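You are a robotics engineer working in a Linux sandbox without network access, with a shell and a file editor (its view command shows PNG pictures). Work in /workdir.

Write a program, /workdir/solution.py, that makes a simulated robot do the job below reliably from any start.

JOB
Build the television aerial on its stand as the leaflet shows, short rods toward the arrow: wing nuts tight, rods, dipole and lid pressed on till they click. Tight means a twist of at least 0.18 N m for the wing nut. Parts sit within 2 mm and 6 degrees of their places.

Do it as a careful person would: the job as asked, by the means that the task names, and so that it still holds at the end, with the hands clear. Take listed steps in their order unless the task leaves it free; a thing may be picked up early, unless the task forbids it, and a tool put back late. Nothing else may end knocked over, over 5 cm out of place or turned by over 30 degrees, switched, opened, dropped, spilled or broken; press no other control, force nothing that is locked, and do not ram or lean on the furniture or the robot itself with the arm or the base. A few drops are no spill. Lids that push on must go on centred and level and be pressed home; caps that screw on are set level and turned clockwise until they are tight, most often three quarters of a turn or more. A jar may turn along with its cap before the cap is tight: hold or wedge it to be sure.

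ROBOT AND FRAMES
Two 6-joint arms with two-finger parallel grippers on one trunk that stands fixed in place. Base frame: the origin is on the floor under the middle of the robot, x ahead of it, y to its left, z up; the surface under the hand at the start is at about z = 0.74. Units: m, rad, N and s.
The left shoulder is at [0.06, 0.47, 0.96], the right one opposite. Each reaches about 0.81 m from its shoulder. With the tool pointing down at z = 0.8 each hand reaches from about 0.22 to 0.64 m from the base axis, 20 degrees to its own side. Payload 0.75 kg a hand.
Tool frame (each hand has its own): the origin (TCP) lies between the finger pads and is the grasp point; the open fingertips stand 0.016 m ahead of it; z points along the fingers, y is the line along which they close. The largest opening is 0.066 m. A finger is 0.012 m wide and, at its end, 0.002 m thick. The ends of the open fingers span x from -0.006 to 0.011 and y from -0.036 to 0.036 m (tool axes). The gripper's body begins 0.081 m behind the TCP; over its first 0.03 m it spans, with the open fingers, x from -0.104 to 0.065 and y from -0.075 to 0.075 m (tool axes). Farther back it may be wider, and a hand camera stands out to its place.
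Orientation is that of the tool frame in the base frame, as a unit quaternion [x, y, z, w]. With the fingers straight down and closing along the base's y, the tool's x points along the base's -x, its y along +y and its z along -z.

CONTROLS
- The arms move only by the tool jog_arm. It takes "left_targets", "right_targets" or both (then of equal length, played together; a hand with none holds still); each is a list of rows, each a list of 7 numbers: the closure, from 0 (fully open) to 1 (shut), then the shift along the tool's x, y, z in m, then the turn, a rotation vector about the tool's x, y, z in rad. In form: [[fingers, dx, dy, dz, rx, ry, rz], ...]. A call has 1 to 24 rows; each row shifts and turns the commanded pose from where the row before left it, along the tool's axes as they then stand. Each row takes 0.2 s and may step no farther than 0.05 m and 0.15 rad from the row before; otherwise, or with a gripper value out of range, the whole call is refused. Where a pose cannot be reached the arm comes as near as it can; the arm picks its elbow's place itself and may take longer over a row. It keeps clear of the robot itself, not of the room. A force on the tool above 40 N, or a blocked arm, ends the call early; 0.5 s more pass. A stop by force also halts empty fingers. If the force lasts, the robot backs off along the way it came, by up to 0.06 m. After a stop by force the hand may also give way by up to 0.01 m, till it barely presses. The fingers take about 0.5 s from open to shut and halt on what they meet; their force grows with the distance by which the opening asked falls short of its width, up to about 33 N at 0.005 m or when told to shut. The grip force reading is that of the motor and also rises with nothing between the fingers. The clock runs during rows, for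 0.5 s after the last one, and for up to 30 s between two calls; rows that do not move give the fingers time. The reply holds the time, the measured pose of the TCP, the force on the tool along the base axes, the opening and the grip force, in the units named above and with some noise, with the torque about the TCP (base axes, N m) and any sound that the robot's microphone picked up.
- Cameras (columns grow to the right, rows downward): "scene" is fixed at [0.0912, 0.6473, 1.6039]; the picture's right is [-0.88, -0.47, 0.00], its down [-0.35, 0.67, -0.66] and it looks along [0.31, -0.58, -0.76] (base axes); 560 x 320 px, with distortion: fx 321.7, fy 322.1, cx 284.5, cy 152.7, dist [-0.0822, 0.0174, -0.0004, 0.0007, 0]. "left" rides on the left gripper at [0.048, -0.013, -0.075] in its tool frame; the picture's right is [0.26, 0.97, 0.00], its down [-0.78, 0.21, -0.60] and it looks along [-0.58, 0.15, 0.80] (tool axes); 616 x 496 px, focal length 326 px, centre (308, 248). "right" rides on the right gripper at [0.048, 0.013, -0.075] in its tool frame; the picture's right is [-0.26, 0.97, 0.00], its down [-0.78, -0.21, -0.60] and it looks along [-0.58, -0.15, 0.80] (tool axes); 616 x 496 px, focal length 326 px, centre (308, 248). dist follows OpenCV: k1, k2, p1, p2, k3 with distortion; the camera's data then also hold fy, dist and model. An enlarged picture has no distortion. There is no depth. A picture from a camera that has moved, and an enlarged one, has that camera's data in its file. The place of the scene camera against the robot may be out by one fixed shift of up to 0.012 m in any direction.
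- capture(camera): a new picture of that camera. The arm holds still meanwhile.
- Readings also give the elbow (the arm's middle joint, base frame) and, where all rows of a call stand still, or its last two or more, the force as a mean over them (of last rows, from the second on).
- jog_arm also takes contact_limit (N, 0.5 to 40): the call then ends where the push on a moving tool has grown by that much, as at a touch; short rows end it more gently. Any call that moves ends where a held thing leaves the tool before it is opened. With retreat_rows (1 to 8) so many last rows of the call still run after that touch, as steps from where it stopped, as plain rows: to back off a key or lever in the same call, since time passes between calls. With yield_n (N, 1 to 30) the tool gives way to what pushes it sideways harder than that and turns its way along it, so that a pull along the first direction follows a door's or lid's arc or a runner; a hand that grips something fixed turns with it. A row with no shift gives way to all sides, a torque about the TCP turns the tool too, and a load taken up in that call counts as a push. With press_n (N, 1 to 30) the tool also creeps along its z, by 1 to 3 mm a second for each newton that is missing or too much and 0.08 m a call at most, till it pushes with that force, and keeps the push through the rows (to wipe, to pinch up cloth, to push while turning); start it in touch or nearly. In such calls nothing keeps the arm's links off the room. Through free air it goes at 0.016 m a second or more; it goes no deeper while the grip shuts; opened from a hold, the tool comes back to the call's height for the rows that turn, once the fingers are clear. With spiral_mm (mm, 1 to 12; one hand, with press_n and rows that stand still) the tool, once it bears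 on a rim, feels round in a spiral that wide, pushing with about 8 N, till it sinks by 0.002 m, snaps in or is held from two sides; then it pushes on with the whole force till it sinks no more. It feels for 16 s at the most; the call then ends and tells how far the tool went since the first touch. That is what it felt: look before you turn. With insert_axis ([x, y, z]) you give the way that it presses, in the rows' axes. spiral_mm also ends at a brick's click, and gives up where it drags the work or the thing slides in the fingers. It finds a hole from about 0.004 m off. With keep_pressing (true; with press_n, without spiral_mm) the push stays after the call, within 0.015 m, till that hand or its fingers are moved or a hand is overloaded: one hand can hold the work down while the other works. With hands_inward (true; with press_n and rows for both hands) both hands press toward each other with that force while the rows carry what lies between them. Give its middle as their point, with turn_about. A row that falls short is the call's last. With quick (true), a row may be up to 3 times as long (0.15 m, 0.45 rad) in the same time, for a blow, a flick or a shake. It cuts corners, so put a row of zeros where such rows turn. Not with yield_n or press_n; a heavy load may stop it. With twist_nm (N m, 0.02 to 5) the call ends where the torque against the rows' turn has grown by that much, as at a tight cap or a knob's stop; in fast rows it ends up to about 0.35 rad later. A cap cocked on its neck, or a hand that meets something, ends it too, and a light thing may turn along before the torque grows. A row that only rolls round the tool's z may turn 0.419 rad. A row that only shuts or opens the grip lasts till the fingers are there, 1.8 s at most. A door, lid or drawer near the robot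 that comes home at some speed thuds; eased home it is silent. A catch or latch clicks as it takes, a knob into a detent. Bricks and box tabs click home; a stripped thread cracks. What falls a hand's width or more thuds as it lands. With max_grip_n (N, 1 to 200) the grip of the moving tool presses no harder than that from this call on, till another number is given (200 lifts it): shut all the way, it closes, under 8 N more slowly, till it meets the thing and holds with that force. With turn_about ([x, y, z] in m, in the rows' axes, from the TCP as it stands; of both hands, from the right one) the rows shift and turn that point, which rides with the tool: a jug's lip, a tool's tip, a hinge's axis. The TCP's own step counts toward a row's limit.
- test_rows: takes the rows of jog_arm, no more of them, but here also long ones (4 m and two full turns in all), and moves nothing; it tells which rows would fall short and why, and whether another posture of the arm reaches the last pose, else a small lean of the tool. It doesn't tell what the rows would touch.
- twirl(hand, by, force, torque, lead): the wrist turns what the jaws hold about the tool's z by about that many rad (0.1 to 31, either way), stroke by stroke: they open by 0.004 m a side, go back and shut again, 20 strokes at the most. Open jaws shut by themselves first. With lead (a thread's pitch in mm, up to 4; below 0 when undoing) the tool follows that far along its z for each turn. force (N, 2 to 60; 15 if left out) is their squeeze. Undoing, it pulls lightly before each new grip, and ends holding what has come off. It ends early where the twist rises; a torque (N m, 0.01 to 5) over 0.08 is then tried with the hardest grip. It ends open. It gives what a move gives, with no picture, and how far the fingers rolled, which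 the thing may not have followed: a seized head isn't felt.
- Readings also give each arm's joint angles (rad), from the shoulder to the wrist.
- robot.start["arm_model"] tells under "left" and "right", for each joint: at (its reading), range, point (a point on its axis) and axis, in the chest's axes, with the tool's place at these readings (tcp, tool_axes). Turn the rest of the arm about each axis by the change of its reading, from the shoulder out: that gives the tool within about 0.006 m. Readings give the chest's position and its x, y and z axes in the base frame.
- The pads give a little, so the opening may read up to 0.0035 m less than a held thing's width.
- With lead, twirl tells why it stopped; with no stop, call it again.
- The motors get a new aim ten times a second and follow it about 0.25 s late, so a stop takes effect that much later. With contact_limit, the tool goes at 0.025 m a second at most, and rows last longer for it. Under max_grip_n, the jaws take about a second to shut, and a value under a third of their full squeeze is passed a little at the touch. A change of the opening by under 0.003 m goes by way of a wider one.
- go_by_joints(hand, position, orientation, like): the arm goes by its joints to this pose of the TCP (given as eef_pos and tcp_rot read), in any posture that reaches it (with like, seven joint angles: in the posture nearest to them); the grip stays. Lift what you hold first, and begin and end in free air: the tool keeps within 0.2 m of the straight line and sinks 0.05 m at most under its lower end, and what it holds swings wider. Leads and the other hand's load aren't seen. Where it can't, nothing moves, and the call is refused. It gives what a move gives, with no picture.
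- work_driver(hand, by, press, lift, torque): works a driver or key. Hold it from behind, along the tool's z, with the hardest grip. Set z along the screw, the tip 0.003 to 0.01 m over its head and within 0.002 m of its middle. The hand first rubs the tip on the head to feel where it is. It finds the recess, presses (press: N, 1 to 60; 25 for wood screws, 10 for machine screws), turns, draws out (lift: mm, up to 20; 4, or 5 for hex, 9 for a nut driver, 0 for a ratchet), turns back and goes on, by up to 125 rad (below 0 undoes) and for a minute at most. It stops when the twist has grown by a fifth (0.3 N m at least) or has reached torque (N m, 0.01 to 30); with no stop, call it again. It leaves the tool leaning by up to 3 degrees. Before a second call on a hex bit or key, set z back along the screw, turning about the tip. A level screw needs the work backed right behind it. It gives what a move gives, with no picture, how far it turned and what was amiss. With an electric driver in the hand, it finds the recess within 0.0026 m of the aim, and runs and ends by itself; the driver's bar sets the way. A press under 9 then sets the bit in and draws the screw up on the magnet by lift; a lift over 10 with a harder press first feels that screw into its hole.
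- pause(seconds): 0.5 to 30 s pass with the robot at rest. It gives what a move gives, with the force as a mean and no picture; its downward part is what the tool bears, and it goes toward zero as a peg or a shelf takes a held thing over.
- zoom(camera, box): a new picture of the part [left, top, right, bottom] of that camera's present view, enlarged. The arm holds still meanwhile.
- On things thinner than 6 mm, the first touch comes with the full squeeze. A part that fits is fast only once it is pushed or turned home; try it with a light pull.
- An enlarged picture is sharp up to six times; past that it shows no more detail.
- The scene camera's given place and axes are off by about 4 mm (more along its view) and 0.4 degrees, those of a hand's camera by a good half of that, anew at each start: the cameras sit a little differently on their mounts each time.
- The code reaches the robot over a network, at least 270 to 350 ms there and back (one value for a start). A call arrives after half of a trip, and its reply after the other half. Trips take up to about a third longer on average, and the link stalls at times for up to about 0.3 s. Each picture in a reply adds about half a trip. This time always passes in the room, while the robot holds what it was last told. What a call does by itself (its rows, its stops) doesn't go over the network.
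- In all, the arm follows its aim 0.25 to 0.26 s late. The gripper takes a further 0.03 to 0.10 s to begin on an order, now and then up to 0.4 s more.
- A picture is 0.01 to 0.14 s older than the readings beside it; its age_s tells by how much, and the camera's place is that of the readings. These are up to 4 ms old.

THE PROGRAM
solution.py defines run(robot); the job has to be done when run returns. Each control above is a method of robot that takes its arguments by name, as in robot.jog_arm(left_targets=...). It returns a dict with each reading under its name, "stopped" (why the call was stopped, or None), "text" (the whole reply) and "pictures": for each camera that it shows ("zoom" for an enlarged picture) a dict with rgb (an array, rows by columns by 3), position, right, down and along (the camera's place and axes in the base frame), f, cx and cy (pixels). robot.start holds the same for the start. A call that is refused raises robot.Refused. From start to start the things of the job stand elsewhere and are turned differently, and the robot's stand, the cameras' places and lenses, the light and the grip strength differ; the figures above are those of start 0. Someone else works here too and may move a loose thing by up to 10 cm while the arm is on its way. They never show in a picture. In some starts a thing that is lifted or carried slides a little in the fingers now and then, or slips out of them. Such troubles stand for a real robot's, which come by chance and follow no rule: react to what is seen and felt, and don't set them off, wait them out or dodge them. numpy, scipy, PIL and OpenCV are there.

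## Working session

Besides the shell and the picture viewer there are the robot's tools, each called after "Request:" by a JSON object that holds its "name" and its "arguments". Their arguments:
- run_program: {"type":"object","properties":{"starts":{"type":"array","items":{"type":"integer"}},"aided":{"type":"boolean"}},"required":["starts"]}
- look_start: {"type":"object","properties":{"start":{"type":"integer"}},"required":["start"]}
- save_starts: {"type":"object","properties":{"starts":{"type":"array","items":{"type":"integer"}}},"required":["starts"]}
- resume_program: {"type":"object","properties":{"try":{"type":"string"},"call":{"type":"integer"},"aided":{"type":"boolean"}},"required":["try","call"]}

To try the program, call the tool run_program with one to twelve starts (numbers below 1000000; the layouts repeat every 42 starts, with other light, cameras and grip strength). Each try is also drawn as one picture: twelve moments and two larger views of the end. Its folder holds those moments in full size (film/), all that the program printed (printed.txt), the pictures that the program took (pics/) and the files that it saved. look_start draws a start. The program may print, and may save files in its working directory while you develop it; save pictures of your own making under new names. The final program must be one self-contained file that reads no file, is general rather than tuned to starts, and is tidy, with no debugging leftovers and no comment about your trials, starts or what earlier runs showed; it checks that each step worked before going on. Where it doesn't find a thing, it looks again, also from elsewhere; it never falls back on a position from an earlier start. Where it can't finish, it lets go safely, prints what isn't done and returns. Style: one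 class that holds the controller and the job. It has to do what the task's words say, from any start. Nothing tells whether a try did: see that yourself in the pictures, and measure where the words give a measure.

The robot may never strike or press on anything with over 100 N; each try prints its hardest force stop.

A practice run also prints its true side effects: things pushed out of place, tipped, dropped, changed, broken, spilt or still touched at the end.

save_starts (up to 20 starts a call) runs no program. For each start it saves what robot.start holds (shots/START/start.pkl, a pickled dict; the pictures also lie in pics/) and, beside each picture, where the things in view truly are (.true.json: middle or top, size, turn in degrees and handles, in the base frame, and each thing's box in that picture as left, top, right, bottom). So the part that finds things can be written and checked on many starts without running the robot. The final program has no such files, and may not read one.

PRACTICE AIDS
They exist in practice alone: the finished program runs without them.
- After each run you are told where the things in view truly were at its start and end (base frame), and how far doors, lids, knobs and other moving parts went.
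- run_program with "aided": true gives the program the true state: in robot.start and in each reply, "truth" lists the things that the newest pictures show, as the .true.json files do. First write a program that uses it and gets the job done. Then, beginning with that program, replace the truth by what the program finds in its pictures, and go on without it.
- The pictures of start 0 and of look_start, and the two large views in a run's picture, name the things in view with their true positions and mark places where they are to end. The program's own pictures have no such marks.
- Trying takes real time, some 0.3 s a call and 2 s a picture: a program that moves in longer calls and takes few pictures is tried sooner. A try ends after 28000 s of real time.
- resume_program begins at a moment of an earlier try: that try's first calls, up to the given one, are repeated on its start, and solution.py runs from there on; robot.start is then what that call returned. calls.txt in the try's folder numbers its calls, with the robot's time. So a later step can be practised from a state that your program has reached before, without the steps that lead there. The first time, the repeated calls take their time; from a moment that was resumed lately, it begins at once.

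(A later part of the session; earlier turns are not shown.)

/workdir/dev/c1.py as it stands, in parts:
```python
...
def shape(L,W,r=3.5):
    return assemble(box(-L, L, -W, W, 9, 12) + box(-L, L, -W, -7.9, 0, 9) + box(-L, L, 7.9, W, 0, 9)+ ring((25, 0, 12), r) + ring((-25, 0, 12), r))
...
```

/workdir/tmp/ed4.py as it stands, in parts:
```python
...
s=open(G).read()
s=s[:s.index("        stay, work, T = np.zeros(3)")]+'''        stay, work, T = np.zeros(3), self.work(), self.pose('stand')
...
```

View /workdir/tmp/a.png

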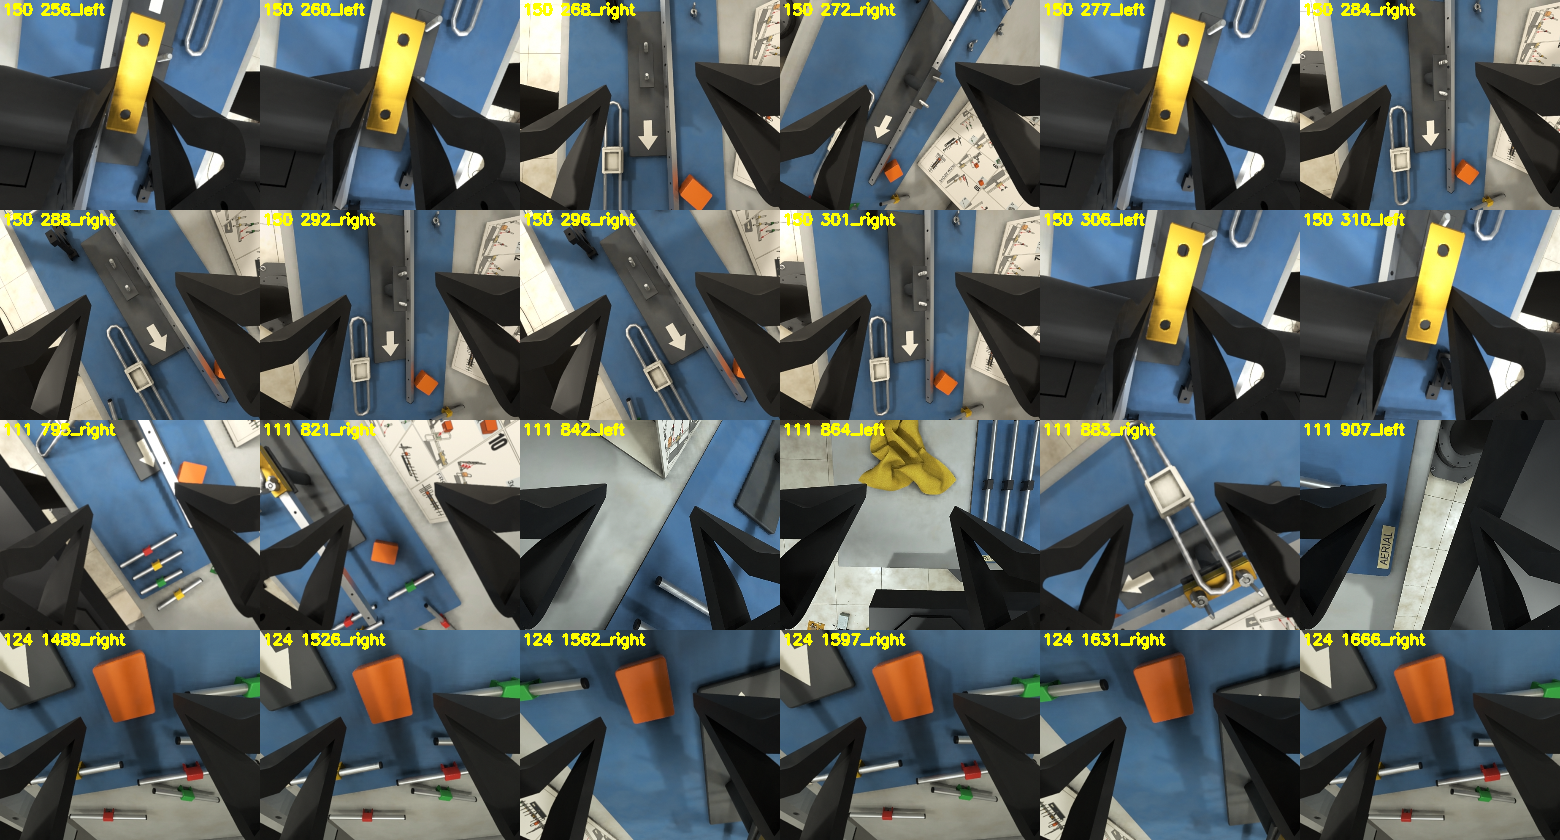

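View /workdir/runs/044_start150/film.png

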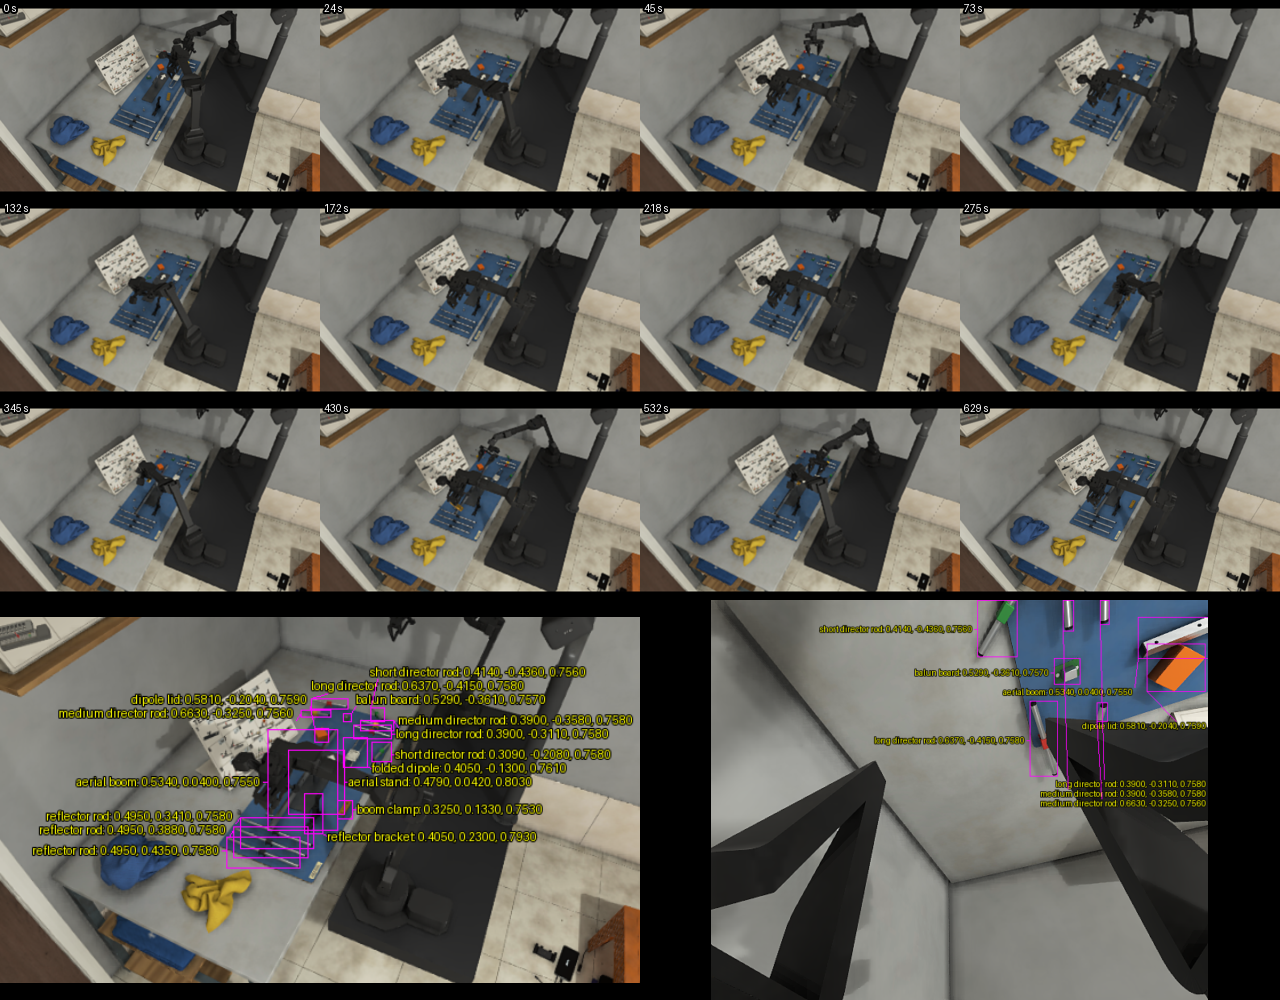

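```bash
cd /workdir/tmp; ls ../runs/044_start117 ../runs/044_start117/film | tr '\n' ' ' | cut -c1-400; echo; grep -il "thud\|left the tool" ../runs/044_*/*.txt | head -3; timeout 40 python3 - <<'E'
import cv2,glob,numpy as np
num=lambda s:int(s.split('/')[-1].split('_')[0])
F=lambda k:sorted(glob.glob(f'/workdir/runs/044_start{k}/pics/*t.png'),key=num)
def tile(k,p,s=(222,180)):
    im=cv2.resize(cv2.imread(p),s); cv2.putText(im,f"{k} {p.split('/')[-1][:-4]}",(2,14),0,0.5,(0,255,255),2); return im
def sheet(ims,n,f):
    ims+=[ims[0]*0]*(-len(ims)%n); cv2.imwrite(f,np.vstack([np.hstack(ims[i:i+n]) for i in range(0,len(ims),n)]))
a=[p for p in F(150) if num(p)<250][-14:]
b=[p for p in F(111) if num(p)>430]
gaps=[num(y)-num(x) for x,y in zip(b,b[1:])]
last=max(i for i,g in enumerate(gaps) if g>18)
sheet([tile(150,p) for p in a]+[tile(111,p) for p in b[last+1:last+15]],7,'a.png')
ims=[]
for k in (117,125,128,131,135,138,139,143,147):
    p=sorted(glob.glob(f'/workdir/runs/044_start{k}/film/*'))
    p=[x for x in p if x.endswith(('png','jpg'))]; im=cv2.imread(f'/workdir/runs/044_start{k}/film.png')[410:590,960:1280]
    full=[x for x in p if 'end' not in x.split('/')[-1]]
    im=cv2.imread(full[min(11,len(full)-1)]); h,w=im.shape[:2]
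    im=cv2.resize(im[int(.15*h):int(.75*h),int(.28*w):int(.72*w)],(440,340),interpolation=cv2.INTER_CUBIC); cv2.putText(im,str(k),(2,16),0,0.6,(0,255,255),2); ims.append(im)
sheet(ims,3,'b.png')
E
cmp ../solution.py final_044.py && echo same
```

```text
../runs/044_start117: calls.txt film film.png pics printed.txt solution.py  ../runs/044_start117/film: 00_0s.png 01_49s.png 02_123s.png 03_181s.png 04_298s.png 05_485s.png 06_757s.png 07_986s.png 08_1218s.png 09_1425s.png 10_1753s.png 11_2084s.png 

same
```

View /workdir/tmp/a.png

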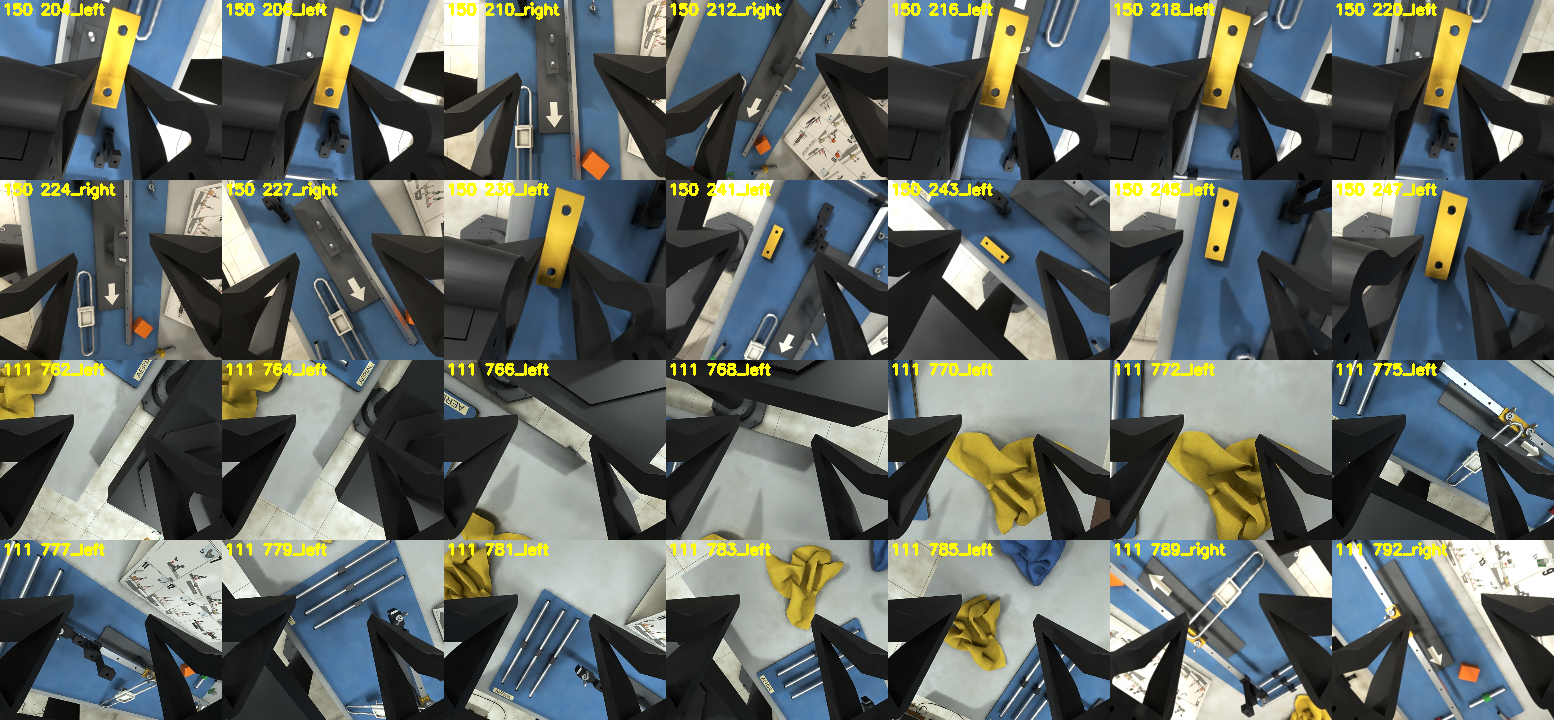

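View /workdir/tmp/b.png

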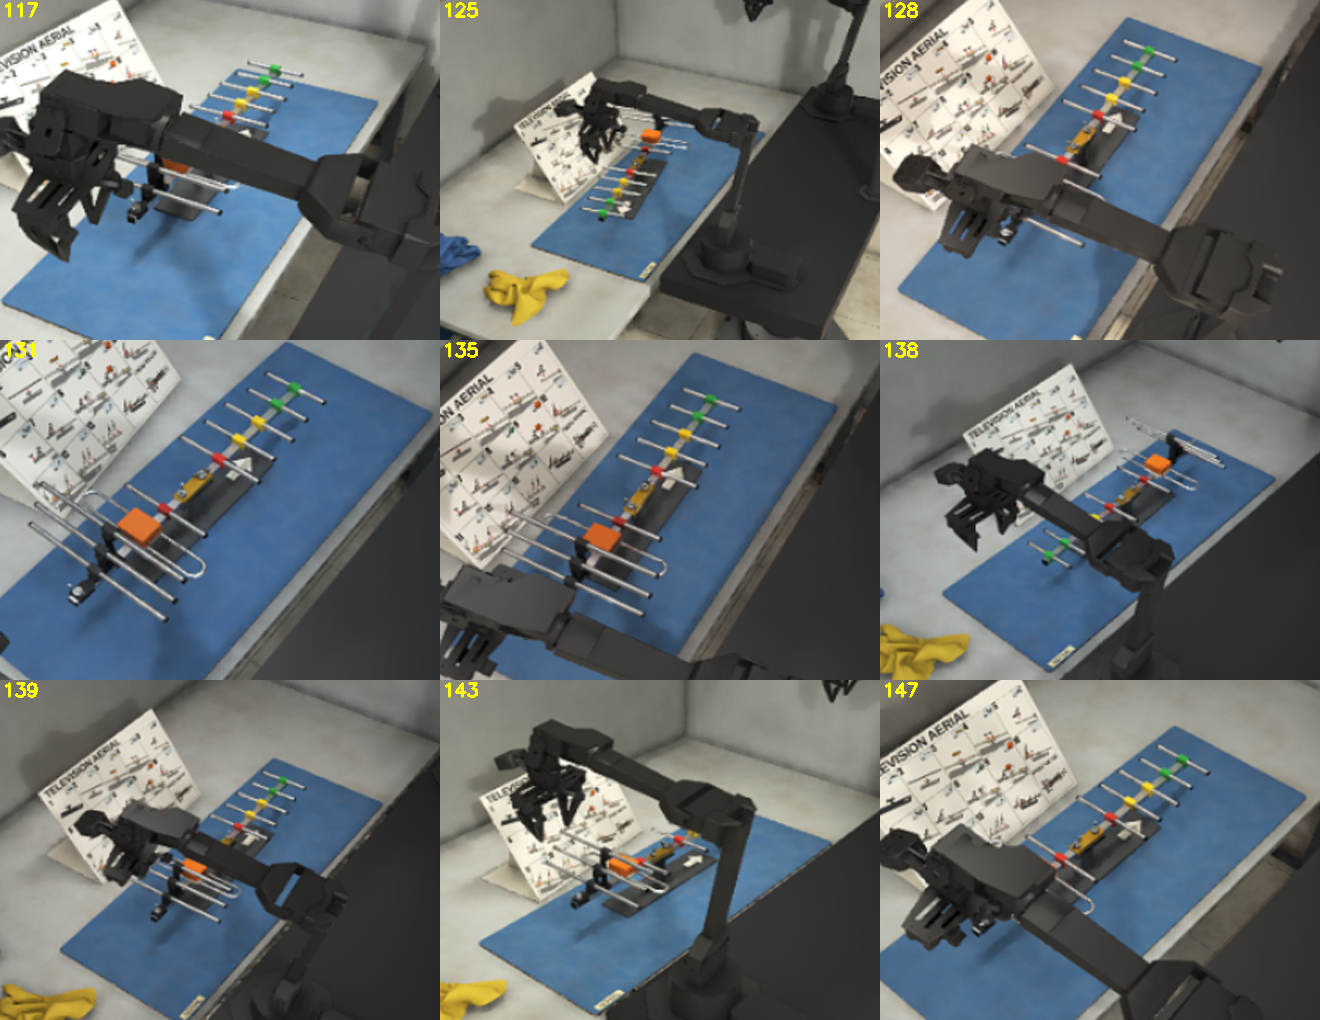

